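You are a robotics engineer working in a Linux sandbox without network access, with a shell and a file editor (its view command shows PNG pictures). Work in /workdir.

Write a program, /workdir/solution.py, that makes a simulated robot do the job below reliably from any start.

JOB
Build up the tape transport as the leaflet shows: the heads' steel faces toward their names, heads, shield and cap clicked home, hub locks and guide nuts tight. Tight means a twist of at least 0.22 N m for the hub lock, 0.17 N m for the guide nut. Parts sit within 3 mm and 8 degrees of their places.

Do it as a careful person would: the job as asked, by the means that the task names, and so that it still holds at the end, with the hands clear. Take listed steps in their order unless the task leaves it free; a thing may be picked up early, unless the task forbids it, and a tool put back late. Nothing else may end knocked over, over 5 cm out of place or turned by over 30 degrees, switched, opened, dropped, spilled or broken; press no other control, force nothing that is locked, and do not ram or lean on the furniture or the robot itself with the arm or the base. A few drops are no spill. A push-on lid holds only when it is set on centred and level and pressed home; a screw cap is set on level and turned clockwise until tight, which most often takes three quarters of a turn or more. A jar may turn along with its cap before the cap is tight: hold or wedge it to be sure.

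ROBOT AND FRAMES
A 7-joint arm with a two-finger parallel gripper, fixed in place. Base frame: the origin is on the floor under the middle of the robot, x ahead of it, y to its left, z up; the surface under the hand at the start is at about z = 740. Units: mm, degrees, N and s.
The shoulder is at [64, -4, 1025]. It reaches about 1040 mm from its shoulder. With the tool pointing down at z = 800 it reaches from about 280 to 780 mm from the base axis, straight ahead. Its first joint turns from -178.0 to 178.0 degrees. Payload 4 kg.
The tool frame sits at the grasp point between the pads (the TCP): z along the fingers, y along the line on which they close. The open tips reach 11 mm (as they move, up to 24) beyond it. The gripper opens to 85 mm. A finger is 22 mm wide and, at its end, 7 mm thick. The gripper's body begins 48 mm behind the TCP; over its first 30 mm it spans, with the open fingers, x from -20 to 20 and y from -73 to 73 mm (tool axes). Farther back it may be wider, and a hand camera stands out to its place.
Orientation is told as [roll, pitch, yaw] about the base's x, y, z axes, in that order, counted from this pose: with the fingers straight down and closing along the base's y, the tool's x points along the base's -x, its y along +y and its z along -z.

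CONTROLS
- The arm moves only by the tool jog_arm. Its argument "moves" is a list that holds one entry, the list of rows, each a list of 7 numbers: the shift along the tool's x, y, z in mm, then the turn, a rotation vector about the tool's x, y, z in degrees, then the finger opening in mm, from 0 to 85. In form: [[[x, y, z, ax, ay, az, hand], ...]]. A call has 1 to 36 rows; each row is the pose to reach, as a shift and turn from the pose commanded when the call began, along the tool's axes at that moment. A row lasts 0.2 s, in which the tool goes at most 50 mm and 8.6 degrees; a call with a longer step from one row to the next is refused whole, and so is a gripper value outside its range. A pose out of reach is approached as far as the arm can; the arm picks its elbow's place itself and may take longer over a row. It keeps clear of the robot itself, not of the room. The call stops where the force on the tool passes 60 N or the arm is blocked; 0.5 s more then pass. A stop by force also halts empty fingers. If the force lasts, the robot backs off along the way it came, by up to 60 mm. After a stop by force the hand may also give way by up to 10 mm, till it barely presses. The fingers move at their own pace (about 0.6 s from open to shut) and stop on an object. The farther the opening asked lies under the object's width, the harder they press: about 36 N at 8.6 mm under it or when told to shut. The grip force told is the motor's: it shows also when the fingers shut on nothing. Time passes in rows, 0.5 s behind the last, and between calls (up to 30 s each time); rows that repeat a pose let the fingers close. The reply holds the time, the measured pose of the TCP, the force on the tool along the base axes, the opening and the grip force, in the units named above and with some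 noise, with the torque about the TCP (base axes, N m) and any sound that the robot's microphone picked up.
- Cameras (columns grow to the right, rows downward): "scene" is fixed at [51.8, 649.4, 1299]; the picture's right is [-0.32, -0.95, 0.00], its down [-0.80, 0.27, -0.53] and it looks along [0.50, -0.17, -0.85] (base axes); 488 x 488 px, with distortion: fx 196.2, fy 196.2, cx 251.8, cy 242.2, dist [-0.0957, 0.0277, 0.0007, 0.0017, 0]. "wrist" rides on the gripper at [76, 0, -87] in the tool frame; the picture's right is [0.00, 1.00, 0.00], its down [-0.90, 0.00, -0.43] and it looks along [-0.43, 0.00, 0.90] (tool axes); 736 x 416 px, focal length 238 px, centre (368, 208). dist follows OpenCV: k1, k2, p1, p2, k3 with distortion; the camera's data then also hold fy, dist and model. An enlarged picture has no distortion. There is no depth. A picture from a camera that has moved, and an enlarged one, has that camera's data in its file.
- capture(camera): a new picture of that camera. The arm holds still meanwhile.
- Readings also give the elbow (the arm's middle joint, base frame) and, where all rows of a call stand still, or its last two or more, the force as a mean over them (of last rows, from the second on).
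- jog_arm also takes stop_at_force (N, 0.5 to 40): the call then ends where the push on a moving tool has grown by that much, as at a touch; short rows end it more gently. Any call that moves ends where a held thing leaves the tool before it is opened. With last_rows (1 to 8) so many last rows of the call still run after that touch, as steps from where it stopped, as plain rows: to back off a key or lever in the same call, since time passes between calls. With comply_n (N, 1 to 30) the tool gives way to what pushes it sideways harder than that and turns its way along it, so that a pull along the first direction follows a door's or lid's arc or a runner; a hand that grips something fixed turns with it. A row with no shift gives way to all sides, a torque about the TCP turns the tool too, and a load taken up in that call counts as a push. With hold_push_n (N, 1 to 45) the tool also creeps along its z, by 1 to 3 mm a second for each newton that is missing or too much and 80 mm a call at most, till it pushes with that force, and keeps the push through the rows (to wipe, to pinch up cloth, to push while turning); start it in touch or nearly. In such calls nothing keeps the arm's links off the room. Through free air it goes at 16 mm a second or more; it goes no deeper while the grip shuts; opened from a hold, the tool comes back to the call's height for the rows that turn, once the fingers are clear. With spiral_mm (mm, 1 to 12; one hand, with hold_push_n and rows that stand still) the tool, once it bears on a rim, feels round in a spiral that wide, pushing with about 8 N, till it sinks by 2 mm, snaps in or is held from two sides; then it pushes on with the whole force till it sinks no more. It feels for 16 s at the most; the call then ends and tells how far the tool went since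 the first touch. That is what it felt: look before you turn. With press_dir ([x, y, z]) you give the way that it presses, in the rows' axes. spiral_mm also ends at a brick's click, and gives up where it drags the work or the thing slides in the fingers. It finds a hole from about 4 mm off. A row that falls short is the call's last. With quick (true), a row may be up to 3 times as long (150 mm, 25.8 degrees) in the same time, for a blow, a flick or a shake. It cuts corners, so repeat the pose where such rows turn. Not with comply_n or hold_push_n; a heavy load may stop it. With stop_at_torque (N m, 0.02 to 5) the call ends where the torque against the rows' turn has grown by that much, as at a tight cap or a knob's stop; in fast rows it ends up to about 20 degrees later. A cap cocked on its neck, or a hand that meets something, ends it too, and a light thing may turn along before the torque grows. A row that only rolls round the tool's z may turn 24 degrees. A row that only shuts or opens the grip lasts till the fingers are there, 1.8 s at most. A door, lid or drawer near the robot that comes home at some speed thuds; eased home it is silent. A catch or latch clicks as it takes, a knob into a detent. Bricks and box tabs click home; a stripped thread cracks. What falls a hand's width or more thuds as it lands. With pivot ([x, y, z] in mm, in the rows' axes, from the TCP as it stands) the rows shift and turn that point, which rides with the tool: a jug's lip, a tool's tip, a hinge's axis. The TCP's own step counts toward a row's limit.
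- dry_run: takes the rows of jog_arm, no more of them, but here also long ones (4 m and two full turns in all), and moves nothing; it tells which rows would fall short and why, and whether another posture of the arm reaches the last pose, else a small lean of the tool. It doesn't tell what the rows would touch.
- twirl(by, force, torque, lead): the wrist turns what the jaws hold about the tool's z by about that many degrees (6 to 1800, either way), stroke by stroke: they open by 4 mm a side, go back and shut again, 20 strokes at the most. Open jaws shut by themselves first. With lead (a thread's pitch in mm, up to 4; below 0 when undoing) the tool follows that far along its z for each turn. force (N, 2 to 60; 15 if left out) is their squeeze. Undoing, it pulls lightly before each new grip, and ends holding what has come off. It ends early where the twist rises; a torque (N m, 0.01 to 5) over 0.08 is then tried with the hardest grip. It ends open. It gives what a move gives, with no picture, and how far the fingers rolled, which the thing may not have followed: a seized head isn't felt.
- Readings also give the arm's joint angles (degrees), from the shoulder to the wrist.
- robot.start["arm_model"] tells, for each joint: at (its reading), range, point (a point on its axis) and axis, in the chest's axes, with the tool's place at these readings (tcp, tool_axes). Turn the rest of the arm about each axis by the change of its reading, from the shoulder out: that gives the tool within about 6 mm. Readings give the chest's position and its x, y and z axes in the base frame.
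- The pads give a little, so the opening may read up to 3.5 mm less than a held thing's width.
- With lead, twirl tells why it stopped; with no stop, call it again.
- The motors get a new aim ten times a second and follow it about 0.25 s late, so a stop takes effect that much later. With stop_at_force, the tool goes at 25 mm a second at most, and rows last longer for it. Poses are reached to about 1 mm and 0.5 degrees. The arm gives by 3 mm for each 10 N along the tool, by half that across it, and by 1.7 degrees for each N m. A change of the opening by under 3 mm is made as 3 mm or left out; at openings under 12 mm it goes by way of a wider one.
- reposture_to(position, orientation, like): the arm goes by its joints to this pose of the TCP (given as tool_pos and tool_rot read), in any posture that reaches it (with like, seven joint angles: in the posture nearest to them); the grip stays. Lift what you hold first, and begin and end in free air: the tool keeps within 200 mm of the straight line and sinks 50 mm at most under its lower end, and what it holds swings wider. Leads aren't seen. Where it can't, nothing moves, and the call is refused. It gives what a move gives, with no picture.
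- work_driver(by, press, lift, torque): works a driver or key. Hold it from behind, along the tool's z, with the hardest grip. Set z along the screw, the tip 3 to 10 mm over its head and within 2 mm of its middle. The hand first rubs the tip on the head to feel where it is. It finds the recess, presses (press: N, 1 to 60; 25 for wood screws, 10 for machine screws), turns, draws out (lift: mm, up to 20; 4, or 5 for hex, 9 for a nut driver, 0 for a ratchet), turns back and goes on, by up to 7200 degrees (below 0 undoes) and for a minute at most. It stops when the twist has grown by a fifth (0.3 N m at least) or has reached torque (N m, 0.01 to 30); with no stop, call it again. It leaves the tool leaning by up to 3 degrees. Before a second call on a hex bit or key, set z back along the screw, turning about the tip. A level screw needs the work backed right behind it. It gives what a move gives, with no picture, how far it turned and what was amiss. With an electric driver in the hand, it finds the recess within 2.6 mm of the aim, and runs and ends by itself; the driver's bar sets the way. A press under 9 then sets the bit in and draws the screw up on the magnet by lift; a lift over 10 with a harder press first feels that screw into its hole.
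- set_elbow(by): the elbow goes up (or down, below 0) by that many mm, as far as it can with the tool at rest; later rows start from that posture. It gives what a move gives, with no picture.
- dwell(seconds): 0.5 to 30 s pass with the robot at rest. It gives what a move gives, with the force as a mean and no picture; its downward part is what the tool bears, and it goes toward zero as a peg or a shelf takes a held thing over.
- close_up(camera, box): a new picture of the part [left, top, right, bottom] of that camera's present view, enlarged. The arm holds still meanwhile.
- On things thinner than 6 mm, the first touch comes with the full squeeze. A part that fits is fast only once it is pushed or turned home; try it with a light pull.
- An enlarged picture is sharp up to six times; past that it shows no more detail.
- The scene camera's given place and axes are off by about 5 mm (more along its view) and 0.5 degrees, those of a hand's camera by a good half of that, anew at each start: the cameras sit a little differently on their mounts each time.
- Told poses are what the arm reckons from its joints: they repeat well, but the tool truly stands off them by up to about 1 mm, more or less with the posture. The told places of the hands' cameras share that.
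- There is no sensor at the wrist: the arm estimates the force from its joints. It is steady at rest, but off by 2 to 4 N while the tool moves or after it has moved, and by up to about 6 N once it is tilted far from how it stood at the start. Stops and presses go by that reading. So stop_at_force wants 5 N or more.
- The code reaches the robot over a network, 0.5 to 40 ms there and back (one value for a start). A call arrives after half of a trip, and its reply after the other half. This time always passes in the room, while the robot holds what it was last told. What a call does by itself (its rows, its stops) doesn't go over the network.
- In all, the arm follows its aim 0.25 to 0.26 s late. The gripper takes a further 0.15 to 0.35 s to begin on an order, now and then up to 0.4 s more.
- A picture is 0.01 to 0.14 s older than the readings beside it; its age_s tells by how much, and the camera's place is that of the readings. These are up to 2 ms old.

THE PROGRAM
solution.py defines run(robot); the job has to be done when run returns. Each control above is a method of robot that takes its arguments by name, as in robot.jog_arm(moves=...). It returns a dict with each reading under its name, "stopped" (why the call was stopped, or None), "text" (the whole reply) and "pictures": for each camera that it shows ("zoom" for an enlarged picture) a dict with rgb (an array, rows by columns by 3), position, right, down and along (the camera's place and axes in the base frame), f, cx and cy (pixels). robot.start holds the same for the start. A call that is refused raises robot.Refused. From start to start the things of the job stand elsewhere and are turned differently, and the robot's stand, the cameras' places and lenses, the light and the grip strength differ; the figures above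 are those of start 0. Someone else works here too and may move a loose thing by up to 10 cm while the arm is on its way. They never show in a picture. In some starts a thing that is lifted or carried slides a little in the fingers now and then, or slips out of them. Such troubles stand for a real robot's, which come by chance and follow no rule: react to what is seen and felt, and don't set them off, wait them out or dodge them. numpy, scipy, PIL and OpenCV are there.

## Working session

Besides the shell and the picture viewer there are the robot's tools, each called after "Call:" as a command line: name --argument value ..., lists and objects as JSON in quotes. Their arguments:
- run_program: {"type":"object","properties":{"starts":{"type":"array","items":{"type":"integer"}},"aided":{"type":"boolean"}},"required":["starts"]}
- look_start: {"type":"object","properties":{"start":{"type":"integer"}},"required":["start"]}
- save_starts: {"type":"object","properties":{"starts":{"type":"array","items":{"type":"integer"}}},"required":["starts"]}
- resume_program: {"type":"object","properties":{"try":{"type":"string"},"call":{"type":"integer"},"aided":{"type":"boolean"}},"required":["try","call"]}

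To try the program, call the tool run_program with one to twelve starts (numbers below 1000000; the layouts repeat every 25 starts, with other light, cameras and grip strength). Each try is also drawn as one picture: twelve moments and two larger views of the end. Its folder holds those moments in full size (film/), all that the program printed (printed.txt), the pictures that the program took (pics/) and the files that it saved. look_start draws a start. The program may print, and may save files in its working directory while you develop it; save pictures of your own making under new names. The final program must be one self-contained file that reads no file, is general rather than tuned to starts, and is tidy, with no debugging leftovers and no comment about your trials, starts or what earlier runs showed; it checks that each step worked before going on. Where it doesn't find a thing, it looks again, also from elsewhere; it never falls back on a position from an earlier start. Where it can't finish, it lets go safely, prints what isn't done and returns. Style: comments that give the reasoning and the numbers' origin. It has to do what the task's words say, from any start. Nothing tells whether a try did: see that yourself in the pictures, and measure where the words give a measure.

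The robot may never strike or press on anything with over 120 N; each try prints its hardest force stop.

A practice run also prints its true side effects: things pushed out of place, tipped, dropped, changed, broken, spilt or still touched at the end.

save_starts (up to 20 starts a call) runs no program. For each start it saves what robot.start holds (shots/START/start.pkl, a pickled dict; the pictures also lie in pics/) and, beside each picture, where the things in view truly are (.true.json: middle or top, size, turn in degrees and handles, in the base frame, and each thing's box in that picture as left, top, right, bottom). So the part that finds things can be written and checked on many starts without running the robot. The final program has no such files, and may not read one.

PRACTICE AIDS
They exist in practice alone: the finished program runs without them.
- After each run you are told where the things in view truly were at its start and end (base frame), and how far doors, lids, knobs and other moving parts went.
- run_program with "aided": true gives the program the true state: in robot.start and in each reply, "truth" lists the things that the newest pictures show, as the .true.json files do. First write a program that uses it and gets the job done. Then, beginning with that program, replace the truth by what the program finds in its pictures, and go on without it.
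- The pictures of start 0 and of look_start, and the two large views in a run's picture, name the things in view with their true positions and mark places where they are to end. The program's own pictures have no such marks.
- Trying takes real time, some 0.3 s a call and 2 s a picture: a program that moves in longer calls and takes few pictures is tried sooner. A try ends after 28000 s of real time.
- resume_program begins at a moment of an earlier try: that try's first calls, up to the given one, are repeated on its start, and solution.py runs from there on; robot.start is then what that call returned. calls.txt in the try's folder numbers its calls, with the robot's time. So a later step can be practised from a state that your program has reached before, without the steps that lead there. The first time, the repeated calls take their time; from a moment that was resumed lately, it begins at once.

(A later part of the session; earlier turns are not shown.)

```bash
cd /workdir && cat dev/p8_plan.py; cat dev/dbg.py | head -120
```

```text
# Costs in planning. A lean of 35 degrees in taking, or of 25 in putting down, counts 1.
REGRASP = 3.0         # putting a part down and taking it anew
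RIGHTING = 5.0        # the least that it takes to turn a lying part upright: a lean of 45 degrees at both ends


def lean_of(tools):
    return np.degrees(np.arccos(np.clip(-tools[..., 2, 2], -1, 1)))


class Goal:
    """Poses in which a part may be put down, with a cost each; `seats` is None for the bare mat."""

    def __init__(self, poses, costs=0.0, seats=None):
        self.poses, self.costs = np.array(poses).reshape(-1, 4, 4), costs
        self.seats = seats or [None] * len(self.poses)


class Planner(Bench):
    """Chooses how to take a part so that it can also be put where it has to go."""

    def base_of(self, seat):
        return next(thing for thing in self.things if thing.kind is seat.base)

    def seat_pose(self, seat):
        return self.base_of(seat).pose @ seat.pose

    def seat_goal(self, seats):
        """A part that may slide the last bit can be let go a little early where the fingers lack room."""
        options = [(self.seat_pose(seat) @ shift(z=early) @ alike, 0.25 * early, seat) for seat in seats
                   for alike in seat.kind.alike if alike[2, 2] > 0
                   for early in ((0,) if seat.torque or seat.depth < 12 else (0, 3, 7))]
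        poses, costs, seats = zip(*options) if options else ((), (), ())
        return Goal(poses, np.array(costs), seats)

    def free_spots(self, thing):
        """The most open places on the mat that the hand reaches from straight above, with a cost each."""
        cell = 4.0
        grid = apply(self.mat.pose, level_grid(0, cell, 106, 36))
        free = np.pad(self.relief(thing).height(grid) < MAT_TOP + 1, 1)
        room = cv2.distanceTransform(free.astype(np.uint8), cv2.DIST_L2, 5)[1:-1, 1:-1] * cell - thing.shape.size
        radius = np.hypot(grid[..., 0], grid[..., 1])
        cost = ((60 - room).clip(0) / 30) ** 2 + (np.abs(radius - 590) / 130) ** 4 + np.linalg.norm(grid - thing.middle, axis=2) / 700
        cost[(room < 3) | (radius > 760)] = np.inf
        if self.taken is not None:
            cost[np.linalg.norm(grid - self.taken, axis=2) < 60] = np.inf
        spots = []
        while len(spots) < 8 and np.isfinite(cost.min()):
            spots.append((grid.reshape(-1, 3)[cost.argmin()], cost.min()))
            cost[np.linalg.norm(grid - spots[-1][0], axis=2) < 45] = np.inf
        return spots

    def mat_goal(self, thing, turns):
        poses, costs = [], []
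        for (spot, cost), R in itertools.product(self.free_spots(thing), turns):
            poses.append(frame(R, spot - R @ thing.shape.middle * (1, 1, 0) - (thing.shape.points @ R[2]).min() * UP))
            costs.append(cost)
        return Goal(poses, np.array(costs))

    def upright_goal(self, thing):
        """A head stands only in a free slot of the rack, any other part on the mat."""
        if thing.kind not in HEADS:
            return self.mat_goal(thing, spins(UP, np.arange(0, 360, 15)))
        slots = [Seat(thing.kind, xy, 10, 17, base=RACK, yaw=yaw) for xy in SLOTS for yaw in (0, 180) if not self.lacking(RACK)]
        relief, footprint = self.relief(thing), thing.shape.points * (1.3, 1.3, 0)
        return self.seat_goal([slot for slot in slots if relief.clears(self.seat_pose(slot)[None], footprint, -2)[0]])

    def lying_goal(self, thing, seat):
        """On its side on the mat; each pose also bears the cost of righting the part from there."""
        sides = [turn(X, 90) @ turn(UP, spin) for spin in range(0, 360, 90)]
        goal = self.mat_goal(thing, spun(sides, 20))
        relief, onward = self.relief(thing), np.full(len(goal.poses), 30.0)
        after = [(0.0, self.seat_goal([seat])), (REGRASP, self.upright_goal(thing))]
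        for (thickness, grasps, costs), (detour, then) in itertools.product(grasp_families(thing.kind), after):
            if np.isfinite(self.placing(then, grasps[0])).any():
                taking = self.effort(goal.poses @ grasps[0], 35)
                for grasp, cost in zip(grasps[::2], costs[::2]):
                    put = self.landing(relief, then, grasp, thickness, 20) if (taking + detour + cost < onward).any() else None
                    if put is not None:
                        total = taking + detour + cost + put[0]
                        better = np.flatnonzero(total < onward)
                        better = better[relief.clears(goal.poses[better] @ grasp, hand_points(round(thickness + 15)), 2)]
                        onward[better] = total[better]
        goal.costs = goal.costs + np.where(onward < 30, onward - RIGHTING, np.inf)
        return goal

    def goals(self, thing, seat):
        """The seat, and places where the part can be taken anew, each with the least cost of that detour."""
        yield 0.0, lambda: self.seat_goal([seat])
        yield REGRASP, lambda: self.upright_goal(thing)
        if thing.shape.size < 30:
            yield REGRASP + RIGHTING, lambda: self.lying_goal(thing, seat)

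    def effort(self, tools, easy_lean):
        """A cost for tool poses at the work: it grows with their lean and as the closing line leaves the level."""
        lean, skew = lean_of(tools), np.degrees(np.arcsin(np.abs(tools[:, 2, 1]).clip(0, 1)))
        cost = np.where((lean > 68) | (skew > 42), np.inf, (lean / easy_lean) ** 2 + (skew / 15) ** 2)
        for T in self.snags:
            cost += 6 * (np.linalg.norm(tools[:, :3, 3] - T[:3, 3], axis=1) < 25) * (np.abs(tools[:, :3, 1] @ T[:3, 1]) > 0.9)
        able = np.isfinite(cost)
        if able.any():
            cost[able] += self.arm.kin.strain(tools[able])
        return cost

    def cheapest(self, relief, tools, costs, widths, limit=np.inf):
        """The number of the cheapest pose that leaves the hand room at these openings, or None."""
        order = np.argsort(costs)[:np.sum(costs < limit)]
        for batch in np.split(order, [3, 12, 40]):
            for width in widths:
                batch = batch[relief.clears(tools[batch], hand_points(round(width)), 1.2)]
            if len(batch):
                return batch[0]
        return None

    def placing(self, goal, grasp):
        """The costs of a goal's poses for a part held with this grasp."""
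        return goal.costs + self.effort(goal.poses @ grasp, 25)

    def landing(self, relief, goal, grasp, thickness, limit):
        """The best of a goal's poses for a part held with this grasp, as (cost, pose, seat), or None."""
        costs = self.placing(goal, grasp)
        j = self.cheapest(relief, goal.poses @ grasp, costs, (thickness + 7, thickness), limit)
        return None if j is None else (costs[j], goal.poses[j], goal.seats[j])

    def plan(self, thing, seat):
        """The best way to move a part on: (its pose, grasp, thickness, opening) and (new pose, seat); None if boxed in."""
        relief, starts = self.relief(thing), thing.pose @ thing.kind.alike
        families = [(family, self.effort(starts @ family[1][0], 35)) for family in grasp_families(thing.kind)]
        best, found = 45.0, None
        for detour, make_goal in self.goals(thing, seat):
            if detour >= best:
                break
            goal = make_goal()
            ranked = [(taking.min(), self.placing(goal, family[1][0]).min(initial=np.inf), family, taking)
                      for family, taking in families if taking.min() < best]
            for least_take, least_put, (thickness, grasps, costs), taking in sorted(ranked, key=lambda item: item[0] + item[1]):
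                for (grasp, cost), (play, tight) in itertools.product(zip(grasps, costs), ((15, 0.0), (7, 1.5))):
                    left = best - detour - cost - tight
                    if least_take + least_put < left:
                        i = self.cheapest(relief, starts @ grasp, taking, (thickness + play, thickness), left - least_put)
                        put = None if i is None else self.landing(relief, goal, grasp, thickness, left - taking[i])
                        if put is not None:
                            best = best - left + taking[i] + put[0]
                            found = (starts[i], grasp, thickness, thickness + play), put[1:]
        DEBUG('plan', thing, best, found)
        return found

    def plan_nudge(self, thing, run):
        """Where the shut fingertips start and end to move a part `run` mm toward open, level ground.

        They push from behind it where there is room, and else drag it by its top.
        """
        relief, points = self.relief(thing, margin=1), apply(thing.pose, thing.shape.points)
        low, top = points[:, 2].min(), points[:, 2].max()
        leans = [np.eye(3)] + [turn(heading(axis), 22) for axis in range(0, 360, 60)]
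        turns = np.array([lean @ hanging(X, 0, roll) for lean in leans for roll in range(0, 360, 30)])
        options = []
        for way in map(heading, range(0, 360, 15)):
            goal = thing.middle + run * way
            rough = np.abs(relief.height(level_grid(goal, 3, 15)) - low).clip(0, 30).mean() / 2
            blocked = np.mean([relief.height(points + share * run * way) > points[:, 2] + 3 for share in (0.2, 0.5, 1)])
            brink = max(TABLE_FRONT + 70 - apply(inv(self.mat.pose), goal)[1], 0) / 5
            lengthwise = np.ptp(points @ way) / 4          # pushed across, a part that stands on edge also tips over
            for back, dragging in ((14 - ((points - thing.middle) @ way).min(), 0), (0, 4)):
                tips = np.r_[(thing.middle - back * way)[:2], max(top - 8, low + 3)]
                starts = frame(turns, tips - reach_of(0) * turns[:, :, 2])
                stroke = (run + min(back, 8)) * way
                costs = rough + 40 * blocked + brink + lengthwise + dragging + self.effort(starts, 25)
                for share in (0, 0.3, 0.6, 1):
                    costs[~relief.clears(frame(p=share * stroke) @ starts, hand_points(0), 1.2)] = np.inf
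                options.append((costs.min(), starts[costs.argmin()], stroke))
        cost, start, stroke = min(options, key=lambda option: option[0])
        DEBUG('nudge', thing, cost, start, stroke, self)
        if np.isinf(cost):
            raise Setback(f"the {thing.kind.name} is out of the fingers' reach", weight=4)
        return start, stroke




import pickle, time as _time, os
np.set_printoptions(precision=2,suppress=True,linewidth=200)
LOG=open('log.txt','a'); NCALL=[0]; NIM=[0]
def log(*a): print(*a,file=LOG,flush=True)
def vec(T): return np.r_[T[:3,3],Rotation.from_matrix(T[:3,:3]).as_rotvec(degrees=True)]
def pack(v): return dict(rgb=cv2.imencode('.png',v.rgb)[1],f=v.f,fy=v.fy,cx=v.centre[0],cy=v.centre[1],position=v.told[:3,3],right=v.told[:3,0],down=v.told[:3,1],along=v.told[:3,2],hand=v.covers[0][1],w=v.covers[0][0].boxes[1,2]*2)
def draw(view,items,covers=()):
    im=view.rgb[:,:,::-1].copy()
    for shape,pose in items:
        f=match_edges(shape,pose,view,0.9,covers)
        if f is None: continue
        px=view.project(f[0]); q=f[3]*np.exp(-(f[2]/np.maximum(0.6*f[4],1))**2)
        for p,c in zip(px,q): cv2.circle(im,(int(p[0]*8),int(p[1]*8)),10,(0,255,0) if c>0.35 else (255,0,255),-1,cv2.LINE_AA,3)
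    return im
def shot(tag,views,items,covers=(),**data):
    NIM[0]+=1; name=f'd{NIM[0]:03d}_{tag}'
    cv2.imwrite(name+'.jpg',np.hstack([cv2.resize(draw(v,items,covers),(736,416)) for v in views]))
    pickle.dump(dict(views=[pack(v) for v in views],**data),open(name+'.pkl','wb'))
    return name
def state(b):
    return dict(mount=b.mount,white=b.white,things=[(t.kind.name,t.pose,t.score,STEPS.index(t.seat) if t.seat in STEPS else None) for t in b.things],held=b.things.index(b.held) if b.held in b.things else None,hold=b.hold,thickness=getattr(b,'thickness',None),aim=b.arm.aim,opening=b.arm.opening)
def brief(b):
    r=b.arm.reply; return f"t={r['time']:.0f} call={NCALL[0]} F={np.array(r['force'])} w={r['grip_width']} {(r['stopped'] or '')[:75]}"
def extra(r):
    return ' | '.join(l for l in r['text'].split('\n') if not any(l.startswith(k) for k in ('time','tool_','force','torque','grip','joint','elbow','chest','mean','stopped')))[:400]
def DEBUG(tag,*a):
    if tag=='survey':
        b,views,wide=a; shot('survey',views,[(DECK.shape,b.deck.pose)],state=state(b))
    elif tag=='calibrate':
        b,views,close=a; sc=edge_support(DECK.shape,b.deck.pose,close); log('deck',vec(b.deck.pose),'mount',vec(b.mount),f'{sc:.2f}',brief(b))
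        if sc<0.6: shot('calib',views+close,[(DECK.shape,b.deck.pose)],state=state(b))
    elif tag=='plan':
        th,best,found=a
        if found: (s,g,t,o),(p,seat)=found; log('  plan',f'c={best:.1f} lean {lean_of(s@g):.0f}/{lean_of(p@g):.0f} t={t} open={o}','to',seat.base.name if seat else 'mat','hold',vec(inv(g)))
    elif tag=='inspect':
        th,score,pose,views,b,rival=a; log(th.kind.name,'inspect',len(views),f'{score:.2f} rival {rival:.2f} (was {th.score:.2f})',vec(pose)[:3],'moved',(apply(pose,th.shape.middle)-th.middle),'up',pose[2,:3],shot('inspect',views,[(th.shape,pose)],state=state(b),kind=th.kind.name,pose=pose),brief(b))
    elif tag=='last':
        th,score,start,pose,view,b=a; log('  last',f'{score:.2f}/{edge_support(th.shape,pose,[view],b.covers(th)):.2f}',(pose-start)[:3,3],shot('last',[view],[(th.shape,pose)],state=state(b),kind=th.kind.name,pose=pose,known=start))
    elif tag=='down':
        tool,b=a; log('  down',vec(inv(tool)@b.arm.pose),brief(b))
    elif tag=='grip':
        t,b=a; log('  grip',t,brief(b),b.arm.reply['gripper_force'])
    elif tag=='close':
        T,b=a; log('  close',(b.arm.pose-T)[:3,3],vec(inv(T)@b.arm.pose)[3:])
    elif tag=='hold':
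        th,score,known,pose,view,b=a; t=b.arm.pose; log('  hold',f'{score:.2f}',(pose-known)[:3,3]@t[:3,:3],Rotation.from_matrix(pose[:3,:3]@known[:3,:3].T).as_rotvec(degrees=True)@t[:3,:3],shot('hold',[view],[(th.shape,pose)],state=state(b),kind=th.kind.name,pose=pose,known=known),brief(b))
    elif tag=='locate':
        base,score,pose,views,covers,b=a; log('  locate',f'{score:.2f}',vec(inv(base.pose)@pose),shot('locate',views,[(base.shape,pose)],covers,state=state(b),pose=pose))
    elif tag=='put':
        left,tool,b=a; log('  put left',f'{left:.1f}',(b.arm.pose-tool)[:3,3],brief(b),extra(b.arm.reply))
    elif tag=='screw':
        seat,b=a; log('  '+tag,vec(inv(b.seat_pose(seat))@b.arm.pose)[:3],brief(b),extra(b.arm.reply))
    elif tag=='nudge':
        th,cost,start,stroke,b=a; log('  nudge',th.kind.name,f'c={cost:.1f}','tips',apply(start,reach_of(0)*UP)-th.middle,'stroke',stroke)
    elif tag=='push':
        arm,=a; log('  push',(arm.aim-arm.pose)[:3,3],arm.reply['force'],arm.clicked,arm.width)
    elif tag=='joints':
        arm,=a; q=arm.kin.joints(arm.pose[None])[0]
        if np.abs(q-arm.reply['joint angles']).max()>45 or arm.reply['joint angles'][5]<15 or apart(arm.pose,arm.aim)[0]>4: log('  JOINTS',q,arm.reply['joint angles'],apart(arm.pose,arm.aim))
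    elif tag=='setback':
        e,b=a; log('SETBACK',e,brief(b),b.arm.pose[:3,3],extra(b.arm.reply))
    elif tag=='search':
        b,views=a; log('  search; lacking',{k.name:b.lacking(k) for k in STOCK if b.lacking(k)},shot('search',views,[(t.shape,t.pose) for t in b.loose()],state=state(b)))
    elif tag=='verify':
        th,score,home,pose,views,b,all=a; log('  verify',f'{score:.2f}',vec(inv(home)@pose),np.array(all),shot('verify',views,[(th.shape,pose)],b.covers(th),state=state(b),kind=th.kind.name,pose=pose,known=home))
    elif tag=='done':
        b,=a; log('  DONE',brief(b),b.arm.reply['gripper_force'],_time.strftime('%H:%M:%S'),{k.name:b.lacking(k) for k in STOCK if b.lacking(k)}); pickle.dump(state(b),open(f'state{NCALL[0]}.pkl','wb'))
    elif tag!='cand': log('  '+tag,*a)
class Counted:
    def __init__(self,robot): self.r=robot; self.start=robot.start; self.Refused=robot.Refused
    def __getattr__(self,name):
        def call(**k):
            NCALL[0]+=1; return getattr(self.r,name)(**k)
        return call
def restore(robot,folder,call):
    call=int(call)
    st=int(folder.split('start')[1]); S=pickle.load(open(f'/workdir/runs/{folder}/state{call}.pkl','rb'))
    R=Counted(robot); now=robot.start; R.start=pickle.load(open(f'/workdir/runs/{folder}/start.pkl','rb')); NCALL[0]=call
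    pickle.dump(R.start,open('start.pkl','wb'))
    b=Fitter(R); b.mount,b.white=S['mount'],S['white']; K={k.name:k for k in (*STOCK,DECK,MAT,LEAFLET)}
    for name,pose,score,seat in S['things']:
        t=Thing(K[name],pose,score); t.seat=None if seat is None else STEPS[seat]; b.things.append(t)
    b.mat,b.deck,b.leaflet=b.things[:3]; b.arm.note(now,S['aim']); b.arm.opening=S['opening']
    return b
def fresh(robot):
    pickle.dump(robot.start,open('start.pkl','wb')); return Fitter(Counted(robot))
```

```bash
cd /workdir && cat dev/p9_work.py
```

```text
class Finder(Planner):
    """Keeps track of the things: looks at them from close by, and searches for those that have moved."""

    def loose(self, kind=None):
        return [thing for thing in self.things if thing.kind.grips and thing is not self.held
                and kind in (None, thing.kind) and not (thing.seat and thing.seat.base is DECK)]

    def lose(self, thing):
        self.things.remove(thing)
        self.dropped.add(thing.kind)
        self.held = None

    def look_around(self, point, half, without=None, distance=190, earlier=()):
        """Two enlarged pictures of a point, from directions well apart, also from those of earlier ones."""
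        turns = [hanging(outward(point), lean, roll) for lean in (-15, 0, 15, 30, 45) for roll in range(-135, 136, 45)]
        tools = np.array([self.stance(R, point, distance + more) for more in (0, 80) for R in turns])
        eyes, rolls = (tools @ self.camera)[:, :3, 3], self.arm.kin.joints(tools)[:, 6]
        sights = unit(eyes - point)
        costs = self.arm.kin.strain(tools) + np.repeat((0, 1.5), len(turns)) + ((1 - sights[:, 2]) / 0.25) ** 2
        costs[~self.relief(margin=10).clears(tools, self.outline(85), 20)] = np.inf
        for shape, pose in self.covers(without):
            costs += 6 * shape.hides(apply(inv(pose), point), apply(inv(pose), eyes))
        views = []
        for _ in range(2):
            again = sum(10 * np.exp((sights @ unit(view.pose[:3, 3] - point) - 1) / 0.09) for view in (*earlier, *views))
            best = np.argmin(costs + again + np.abs(rolls - self.arm.reply["joint angles"][6]) / 150)
            if np.isinf(costs[best]):
                raise Setback("a place could not be looked at")
            self.travel(tools[best], None if self.held else 85)
            views.append(self.picture(point, half))
        return views

    def review(self, views, without=None):
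        """Corrects the poses of the loose things that two of these pictures show, and forgets those that are gone."""
        for thing in self.loose():
            covers, points = self.covers(thing), apply(thing.pose, thing.shape.points[::10])
            showing = [view for view in views if view.sees(points, covers).mean() > 0.8]
            if thing is not without and not thing.seat and len(showing) > 1:
                pose = settle(thing.shape, thing.pose, showing, covers, reach=4)
                score = judge(thing.kind, pose, showing, covers)
                DEBUG('review', thing.kind.name, round(score, 2), round(thing.score, 2), (pose - thing.pose)[:3, 3])
                if score > 0.8 * thing.kind.sure:
                    thing.pose = self.rested(thing.shape, pose)
                elif score < 0.4 * thing.kind.sure:
                    self.things.remove(thing)

    def rank(self, thing, views):
        """The ways in which a part may lie at its place, as (score, pose), best first."""
        kind, shape, covers = thing.kind, thing.shape, self.covers(thing)
        starts = [guess for footing in self.footings(kind, thing.middle, thing)
                  for guess in guesses(kind, views, footing, 16, covers, 4 if kind.round else 10)]
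        free = [settle(shape, guess, views, covers) for guess in (thing.pose, *starts)]
        ranked = [(0.85 * judge(kind, pose, views, covers), pose) for pose in free]
        for pose in [self.rested(shape, pose) for pose in free] + [self.rested(shape, pose, 15) for pose in free[:2]]:
            pose = fit_pose(shape, pose, views, (2, 1.2, 0.6), covers, (pose, np.eye(4), RESTING))
            ranked.append((judge(kind, pose, views, covers), pose))
        return sorted(ranked, key=lambda found: -found[0])

    def inspect(self, thing):
        """Finds a loose part's pose from close by, from more and more sides until no other pose comes near it."""
        kind, views = thing.kind, []
        for _ in range(3):
            views += self.look_around(thing.middle, thing.shape.size + 60, thing, earlier=views)
            self.review(views[-2:], thing)
            (score, pose), *others = self.rank(thing, views)
            rival = max((other for other, T in others if min(apart(T, U)[1] for U in pose @ kind.alike) > 25), default=0)
            DEBUG('inspect', thing, score, pose, views, self, rival)
            if score < 0.5 * kind.sure or score > max(1.25 * rival, 0.85 * kind.sure):
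                break
        twins = [other for other in self.things if other.kind is kind and other is not thing]
        if score < 0.7 * kind.sure or any(map(Thing(kind, pose).overlaps, twins)):
            self.things.remove(thing)
            self.mistaken.append(thing)
            raise Setback(f"the {kind.name} is not where it was", None if thing.doubtful else thing.middle)
        thing.pose, thing.score, thing.doubtful = pose, score, False

    def search(self, place=None):
        """Looks for the things whose places are not known: round a place, or over the whole table."""
        views = self.overview(self.vantage)[0] if place is None else self.look_around(self.ground(place), 190, distance=300)
        self.review(views)
        self.take_stock(views, self.first_views if place is None else None)
        DEBUG('search', self, views)

    def choose(self, seat):
        """The loose part of the right kind that lies nearest to its seat; those that gave trouble come last.

        One that fell onto the deck comes first, as it may lie in the others' way.
        """
        if not self.loose(seat.kind) or (self.lacking(seat.kind) and seat.kind in self.dropped):
            self.search()
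        ring = [(-250, 0), (250, 0), (0, -150), (0, 170), (-380, -120), (380, -120), (-420, 140), (420, 140), (-560, 0), (560, 0)]
        for place in apply(self.mat.pose, [(x, y, 0) for x, y in ring]):
            if not self.loose(seat.kind) and np.hypot(*place[:2]) < 1000:
                self.search(place)
        if not self.loose(seat.kind):
            self.mistaken.clear()
            raise Setback(f"no {seat.kind.name} was found", weight=5)
        return min(self.loose(seat.kind), key=lambda thing: np.linalg.norm(thing.middle - self.seat_pose(seat)[:3, 3])
                   + 1000 * sum(np.linalg.norm(thing.middle - T[:3, 3]) < 45 for T in self.snags)
                   - 5000 * (thing.middle[2] > DECK_TOP - 4))

    def locate(self, base, views, guess=None):
        """Measures where the deck or the rack stands, and tells whether that worked; what sits on it goes along."""
        covers, guess = self.covers(base), base.pose if guess is None else guess
        slides = (0,) if base is self.deck else range(-18, 19, 6)       # the rack's long edges fit anywhere along it
        poses = [fit_pose(base.shape, T, views, (3, 2, 1.2, 0.8, 0.5), covers, (T, T, STANDING))
                 for T in (guess @ shift(x) for x in slides)]
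        score, pose = max(((edge_support(base.shape, T, views, covers, least=0.03), T) for T in poses), key=lambda found: found[0])
        DEBUG('locate', base, score, pose, views, covers, self)
        if score > 0.4:
            for thing in self.things:
                if thing.seat and thing.seat.base is base.kind:
                    thing.pose = pose @ inv(base.pose) @ thing.pose
            base.pose = pose
        return score > 0.4

    def find_again(self, base):
        """Looks for the deck or the rack from high above."""
        views = self.look_around(base.middle, base.shape.size + 80, base, distance=340)
        if not self.locate(base, views):
            _, guess = identify(base.kind, views, np.r_[base.middle[:2], MAT_TOP], 120)[0]
            if not self.locate(base, views, guess):
                raise Setback(f"the {base.kind.name} was not found")

    def height_on(self, thing, seat):
        """How far above its seat the camera finds a part."""
        home, covers, found = self.seat_pose(seat), self.covers(thing), []
        views = self.look_around(thing.middle, 1.5 * thing.shape.size + 30, thing)
        for height in np.arange(0, seat.depth + 3, 3):
            guess = home @ shift(z=height)
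            pose = fit_pose(thing.shape, guess, views, (2, 1.2, 0.7), covers, (guess, guess, SEATED))
            found.append((edge_support(thing.shape, pose, views, covers, slack=0.7), pose))
        score, pose = max(found, key=lambda item: item[0])
        DEBUG('verify', thing, score, home, pose, views, self, [round(s, 2) for s, _ in found])
        x, y, height = apply(inv(home), pose[:3, 3])
        if not thing.fast and (score < 0.45 or math.hypot(x, y) > 3.5):       # about 0.75 if it is there, 0.2 if not
            thing.seat = None          # it most likely lies close by, and is looked for there first
            self.dropped.add(thing.kind)
            raise Setback(f"the {thing.kind.name} is not on its seat")
        thing.pose = home @ shift(z=height * (height > 1.5))
        return height


class Fitter(Finder):
    """Takes the parts and fits them, and checks each step by camera and by feel."""

    thickness = 0.0        # the opening read with the part in the hand

    def slipped(self):
        return self.arm.width < self.thickness - 4

    def close_in(self, T, axis):
        """Friction leaves the tool about 0.4 mm beside its aim; where it is more, a nudge takes that out."""
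        arm = self.arm
        if not arm.follow(line(arm.aim, T, 12) + [T]):
            raise Setback("the hand was stopped on its way down", T[:3, 3])
        for _ in range(3):
            miss = T[:3, 3] - arm.pose[:3, 3]
            if np.linalg.norm(np.cross(miss, axis)) < 0.5:
                break
            aim = frame(p=0.7 * miss) @ arm.aim
            arm.follow([along(axis, 2, aim), aim, aim])
        DEBUG('close', T, self)

    def descend(self, tool):
        """Brings the open fingers down round a part, feeling for anything in their way."""
        arm = self.arm
        for force in (8, 12):          # the second try rules out a stop by the force reading's own drift
            if arm.pose[2, 3] < tool[2, 3] + 23 or arm.move(shift(z=22) @ tool, 10, stop_at_force=force):
                arm.move(frame(p=(tool - arm.pose)[:3, 3]) @ arm.aim, 2.5, stop_at_force=force)
            DEBUG('down', tool, self)
            if apart(arm.pose, tool)[0] < 2.5:
                return
        self.snags.append(tool)
        raise Setback("the fingers met something", tool[:3, 3])

    def pick(self, thing, start, grasp, thickness, opening):
        arm, covers, name = self.arm, self.covers(thing), thing.kind.name
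        self.travel(shift(z=40) @ start @ grasp, opening)
        view = self.picture(thing.middle, 1.8 * thing.shape.size + 8)
        pose = fit_pose(thing.shape, start, [view], (2.5, 1.5, 0.9, 0.5), covers, (start, np.eye(4), RESTING))
        score = judge(thing.kind, pose, [view], covers)
        DEBUG('last', thing, score, start, pose, view, self)
        if score < 0.45 * thing.score or apart(pose, start)[0] > 3.5:
            self.snags.append(start @ grasp)
            raise Setback(f"the {name} has moved")
        tool = frame(p=(pose - start)[:3, 3]) @ start @ grasp
        self.descend(tool)
        arm.grip(max(thickness - 9, 0))
        DEBUG('grip', thickness, self)
        if not -3.5 < arm.width - thickness < 2:
            arm.grip(opening)
            self.snags.append(tool)
            raise Setback(f"the {name} did not lie right between the fingers")
        x, _, z = apply(inv(arm.pose), tool[:3, 3])
        self.held, self.hold, self.thickness, thing.seat = thing, shift(x=x, z=z) @ inv(grasp), arm.width, None
        arm.clicked, self.taken = False, None
        arm.move(shift(z=25) @ arm.aim, 6)

    def check_hold(self, view):
        """Measures how the part lies between the pads, which fix all but its slide and turn along them."""
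        thing, tool, covers = self.held, self.arm.pose, self.covers()
        known, _ = tool @ self.hold, view.covers.pop()
        middle = frame(p=apply(self.hold, thing.shape.middle))

        def fitted(guess, spreads):
            pose = fit_pose(thing.shape, guess, [view], (2.5, 1.5, 0.9, 0.5), covers, (guess, tool, spreads))
            return edge_support(thing.shape, pose, [view], covers), pose

        score, pose = fitted(known, GRIPPED)
        fits = [(score + 0.08, pose)]
        if score < 0.55 or apart(pose, known)[0] > 2.5:
            fits += [fitted(tool @ middle @ frame(turn(Y, pitch), (x, 0, 0)) @ inv(middle) @ self.hold, SLID)
                     for x in range(-9, 10, 3) for pitch in (-24, -12, 0, 12, 24)]
        if thing.kind in HEADS:
            fits.append(fitted(known @ frame(turn(UP, 180), (0, -2, 0)), GRIPPED))       # face and back mistaken
        score, pose = max(fits, key=lambda found: found[0])
        DEBUG('hold', thing, score, known, pose, view, self)
        self.hold = inv(tool) @ pose
        view.covers.append((thing.shape, pose))

    def line_up(self, base, local, depth):
        """Brings the held part over its place on a base, measures both, and gives the tool's pose for that place."""
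        arm = self.arm
        height = max(depth + 12, 62 - local[2, 3]) if base is self.deck else depth + 12       # the posts are 52 mm high
        for found in (base is self.mat, True):
            hover = along(base.pose[:3, 2], height, base.pose @ local @ inv(self.hold))
            if not self.slipped():
                self.travel(hover, least_rise=max(0, hover[2, 3] - arm.aim[2, 3]))
            if self.slipped():
                raise Setback(f"the {self.held.kind.name} slipped out")
            view = self.picture(apply(arm.pose @ self.hold, self.held.shape.middle), 1.8 * self.held.shape.size + 10)
            self.check_hold(view)
            if base is self.mat or self.locate(base, [view, self.picture(apply(base.pose, local[:3, 3]), 190)]) or found:
                return base.pose @ local @ inv(self.hold)
            self.find_again(base)

    def put(self, pose, seat):
        """Lowers the held part to a pose on a seat or on the mat, and lets go."""
        arm, thing, base = self.arm, self.held, self.base_of(seat) if seat else self.mat
        local = inv(base.pose) @ pose
        depth = seat.mouth - local[2, 3] if seat else 0

        def left():
            return axis @ (arm.pose - tool)[:3, 3]

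        def on_rim():
            return seat and not arm.clicked and not self.slipped() and left() > depth - seat.entry

        for blind in (False, True, True):
            tool, axis = self.line_up(base, local, depth), base.pose[:3, 2]
            near = along(axis, depth + 4, tool)
            if apart(arm.pose, near)[1] > 30 or not self.relief(margin=0).clears(near[None], hand_points(round(arm.width)), 0)[0]:
                raise Setback(f"the {thing.kind.name} has turned in the fingers")
            self.close_in(near, axis)
            for force in (7, 11):
                if left() > 1.5 and not self.slipped():
                    arm.move(along(axis, -left() - 1.5, arm.aim), 1.3, stop_at_force=force)
                    DEBUG('put', left(), tool, self)
            if not seat and left() > 4 and self.taken is None:       # stopped at a second spot too, it just hangs low
                self.taken = pose[:3, 3]
                raise Setback("something lies on the chosen spot", self.taken)
            if blind and on_rim():
                arm.feel(-axis, 16 if seat.click else 8)
                DEBUG('put', left(), tool, self)
            beside = np.linalg.norm(np.cross((arm.pose - tool)[:3, 3], axis))
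            if seat and seat.click and beside < 4.5 and not self.slipped() and (blind or not on_rim()):
                arm.push(-axis, 36)        # push fits take up to 30 N
                DEBUG('put', left(), tool, self)
            if not on_rim():
                return self.let_go(seat)
        raise Setback(f"the {thing.kind.name} would not go onto its seat")

    def let_go(self, seat):
        arm, thing = self.arm, self.held
        thing.pose = self.seat_pose(seat) if seat else self.rested(thing.shape, arm.pose @ self.hold)
        thing.seat, thing.fast, self.held = seat, arm.clicked and seat is not None and seat.click, None
        arm.grip(self.thickness + 8)
        arm.move(shift(z=30 + (seat.depth if seat else 0)) @ arm.aim, 10)

    def set_down(self):
        """Lays the held part on an open spot of the mat, the way it hangs in the hand."""
        thing = self.held
        goal = self.mat_goal(thing, spins(UP, range(0, 360, 30)) @ (self.arm.pose @ self.hold)[:3, :3])
        for gap in (0, 4, 10, 20):        # the fingertips may stand out below it
            put = self.landing(self.relief(thing), Goal(shift(z=gap) @ goal.poses, goal.costs), inv(self.hold), self.thickness, 99)
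            if put is not None:
                return self.put(*put[1:])
        raise Setback(f"no spot was found for the {thing.kind.name}")

    def nudge(self, thing):
        """Moves a part that the fingers can't get round, and leaves it to be looked for again."""
        arm, (start, stroke) = self.arm, self.plan_nudge(thing, 35)
        self.travel(shift(z=40) @ start, 0)
        self.snags.append(start)
        arm.move(shift(z=2) @ start, 2.5, stop_at_force=7)
        arm.move(shift(z=-2) @ arm.aim)          # on the part's top, 2 mm of the arm's give press with 7 N
        arm.move(frame(p=stroke) @ arm.aim, 4, stop_at_force=15)
        DEBUG('nudged', (arm.pose - start)[:3, 3], arm.reply["force"], arm.reply["stopped"])
        self.lose(thing)
        raise Setback(f"the {thing.kind.name} had to be pushed free", thing.middle + stroke)

    def bring(self, seat):
        """Gets a part onto its seat, by way of the mat or the rack where it has to be taken anew."""
        for _ in range(4):
            thing = self.choose(seat)
            if thing.seat:
                self.height_on(thing, thing.seat)
            else:
                self.inspect(thing)
            taking, putting = self.plan(thing, seat) or self.nudge(thing)
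            self.pick(thing, *taking)
            self.put(*putting)
            if thing.seat is seat:
                return thing
        raise Setback(f"the {seat.kind.name} could not be turned the right way")

    def straddle(self, thing, seat, tips, opening):
        """Brings the fingertips to a height over a seat, with the tool along its post."""
        local = seat.pose @ shift(z=tips + reach_of(opening)) @ frame(spins(UP, range(0, 360, 15)) @ FLIP)
        tools = self.deck.pose @ local
        best = self.cheapest(self.relief(thing, margin=1), tools, self.effort(tools, 25), [opening])
        if best is None:
            raise Setback(f"there is no room for the hand at the {thing.kind.name}")
        self.travel(shift(z=35) @ tools[best], opening)
        self.locate(self.deck, [self.picture(thing.middle, 190)])
        self.descend(self.deck.pose @ local[best])

    def screw(self, thing, seat, height):
        """Turns a part down its thread until the twist rises; each call gives it two and a half turns."""
        self.straddle(thing, seat, height + 3.5, thing.kind.grips[0][3] + 12)
        for _ in range(3):
            stopped = self.arm.note(self.robot.twirl(by=1800, force=20, torque=seat.torque, lead=seat.pitch))["stopped"]
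            DEBUG('screw', seat, self)
            if stopped:
                break
        thing.fast = "torque" in (stopped or "")
        self.arm.move(shift(z=35) @ self.arm.aim, 10)

    def push_home(self, thing, seat, height):
        """Pushes on a part's top with the fingertips, to both sides of its post; tells whether it is home then."""
        arm, home, top = self.arm, self.seat_pose(seat), thing.shape.points[:, 2].max()
        self.straddle(thing, seat, height + top + 5, 12)
        arm.clicked = False
        arm.push(-home[:3, 2], 36 if seat.click else 12)
        left = apply(inv(home) @ arm.pose, reach_of(12) * UP)[2] - top
        DEBUG('pushed', left, self.arm.clicked)
        thing.fast = arm.clicked if seat.click else left < 1.5
        arm.move(shift(z=30 + seat.depth) @ arm.aim, 10)
        return thing.fast

    def fit(self, seat):
        """One step of the leaflet: done when the camera, the click or the twist says so."""
        thing = next((thing for thing in self.things if thing.seat is seat), None) or self.bring(seat)
        for doubt in (2.5, 2.5, 4):        # the camera may be 2 mm out; a second stop by torque outweighs that
            height = self.height_on(thing, seat)
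            if seat.torque:
                if thing.fast and height < doubt:
                    return
                self.screw(thing, seat, height)
            elif thing.fast or (height < 1.5 and not seat.click) or self.push_home(thing, seat, height):
                return
        if not seat.torque:
            thing.seat = None          # it is taken off and put on anew
        raise Setback(f"the {thing.kind.name} did not go home", thing.middle)

    def recover(self, place):
        """Gets the hand free after a setback, and looks at the place where it happened."""
        arm = self.arm
        if self.held and self.slipped():
            thing, place = self.held, apply(arm.pose @ self.hold, self.held.shape.middle)
            seat = next(seat for seat in STEPS if not any(other.seat is seat for other in self.things))
            if seat.kind is thing.kind and np.hypot(*apply(inv(self.seat_pose(seat)), place)[:2]) < 8:
                return self.let_go(seat)         # it may have dropped onto its post
            self.lose(thing)
        arm.move(arm.raised(arm.aim, 30), 10)
        if place is not None and self.deck:
            self.search(place)
        if self.held:
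            self.set_down()

    def persist(self, step, *args):
        """Begins a step again after each setback, up to 20 times; tells whether it got done."""
        place, setbacks = None, 0
        while setbacks < 20:
            try:
                if setbacks:
                    self.recover(place)
                step(*args)
                self.dropped, self.snags = set(filter(self.lacking, self.dropped)), []
                DEBUG('done', self)
                return True
            except (Setback, self.robot.Refused) as trouble:
                print("Setback:", trouble)
                DEBUG('setback', trouble, self)
                place = getattr(trouble, "place", None)
                setbacks += getattr(trouble, "weight", 1)
        return False

    def withdraw(self):
        """Puts down whatever is still in the hand, and lifts the hand clear."""
        arm = self.arm
        if self.held and not self.persist(self.recover, None):
            arm.move(shift(z=MAT_TOP - arm.aim[2, 3]) @ arm.aim, 3, stop_at_force=8)       # on whatever is below
            arm.grip(self.thickness + 8)
        arm.move(arm.raised(arm.aim, max(1020 - arm.aim[2, 3], 1)))


def run(robot):
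    fitter, steps = Fitter(robot), list(STEPS)
    if fitter.persist(fitter.survey):
        while steps and fitter.persist(fitter.fit, steps[0]):
            steps.pop(0)
    fitter.withdraw()
    print("Not fitted: " + ", ".join(seat.kind.name for seat in steps) if steps else "All parts are fitted.")
```

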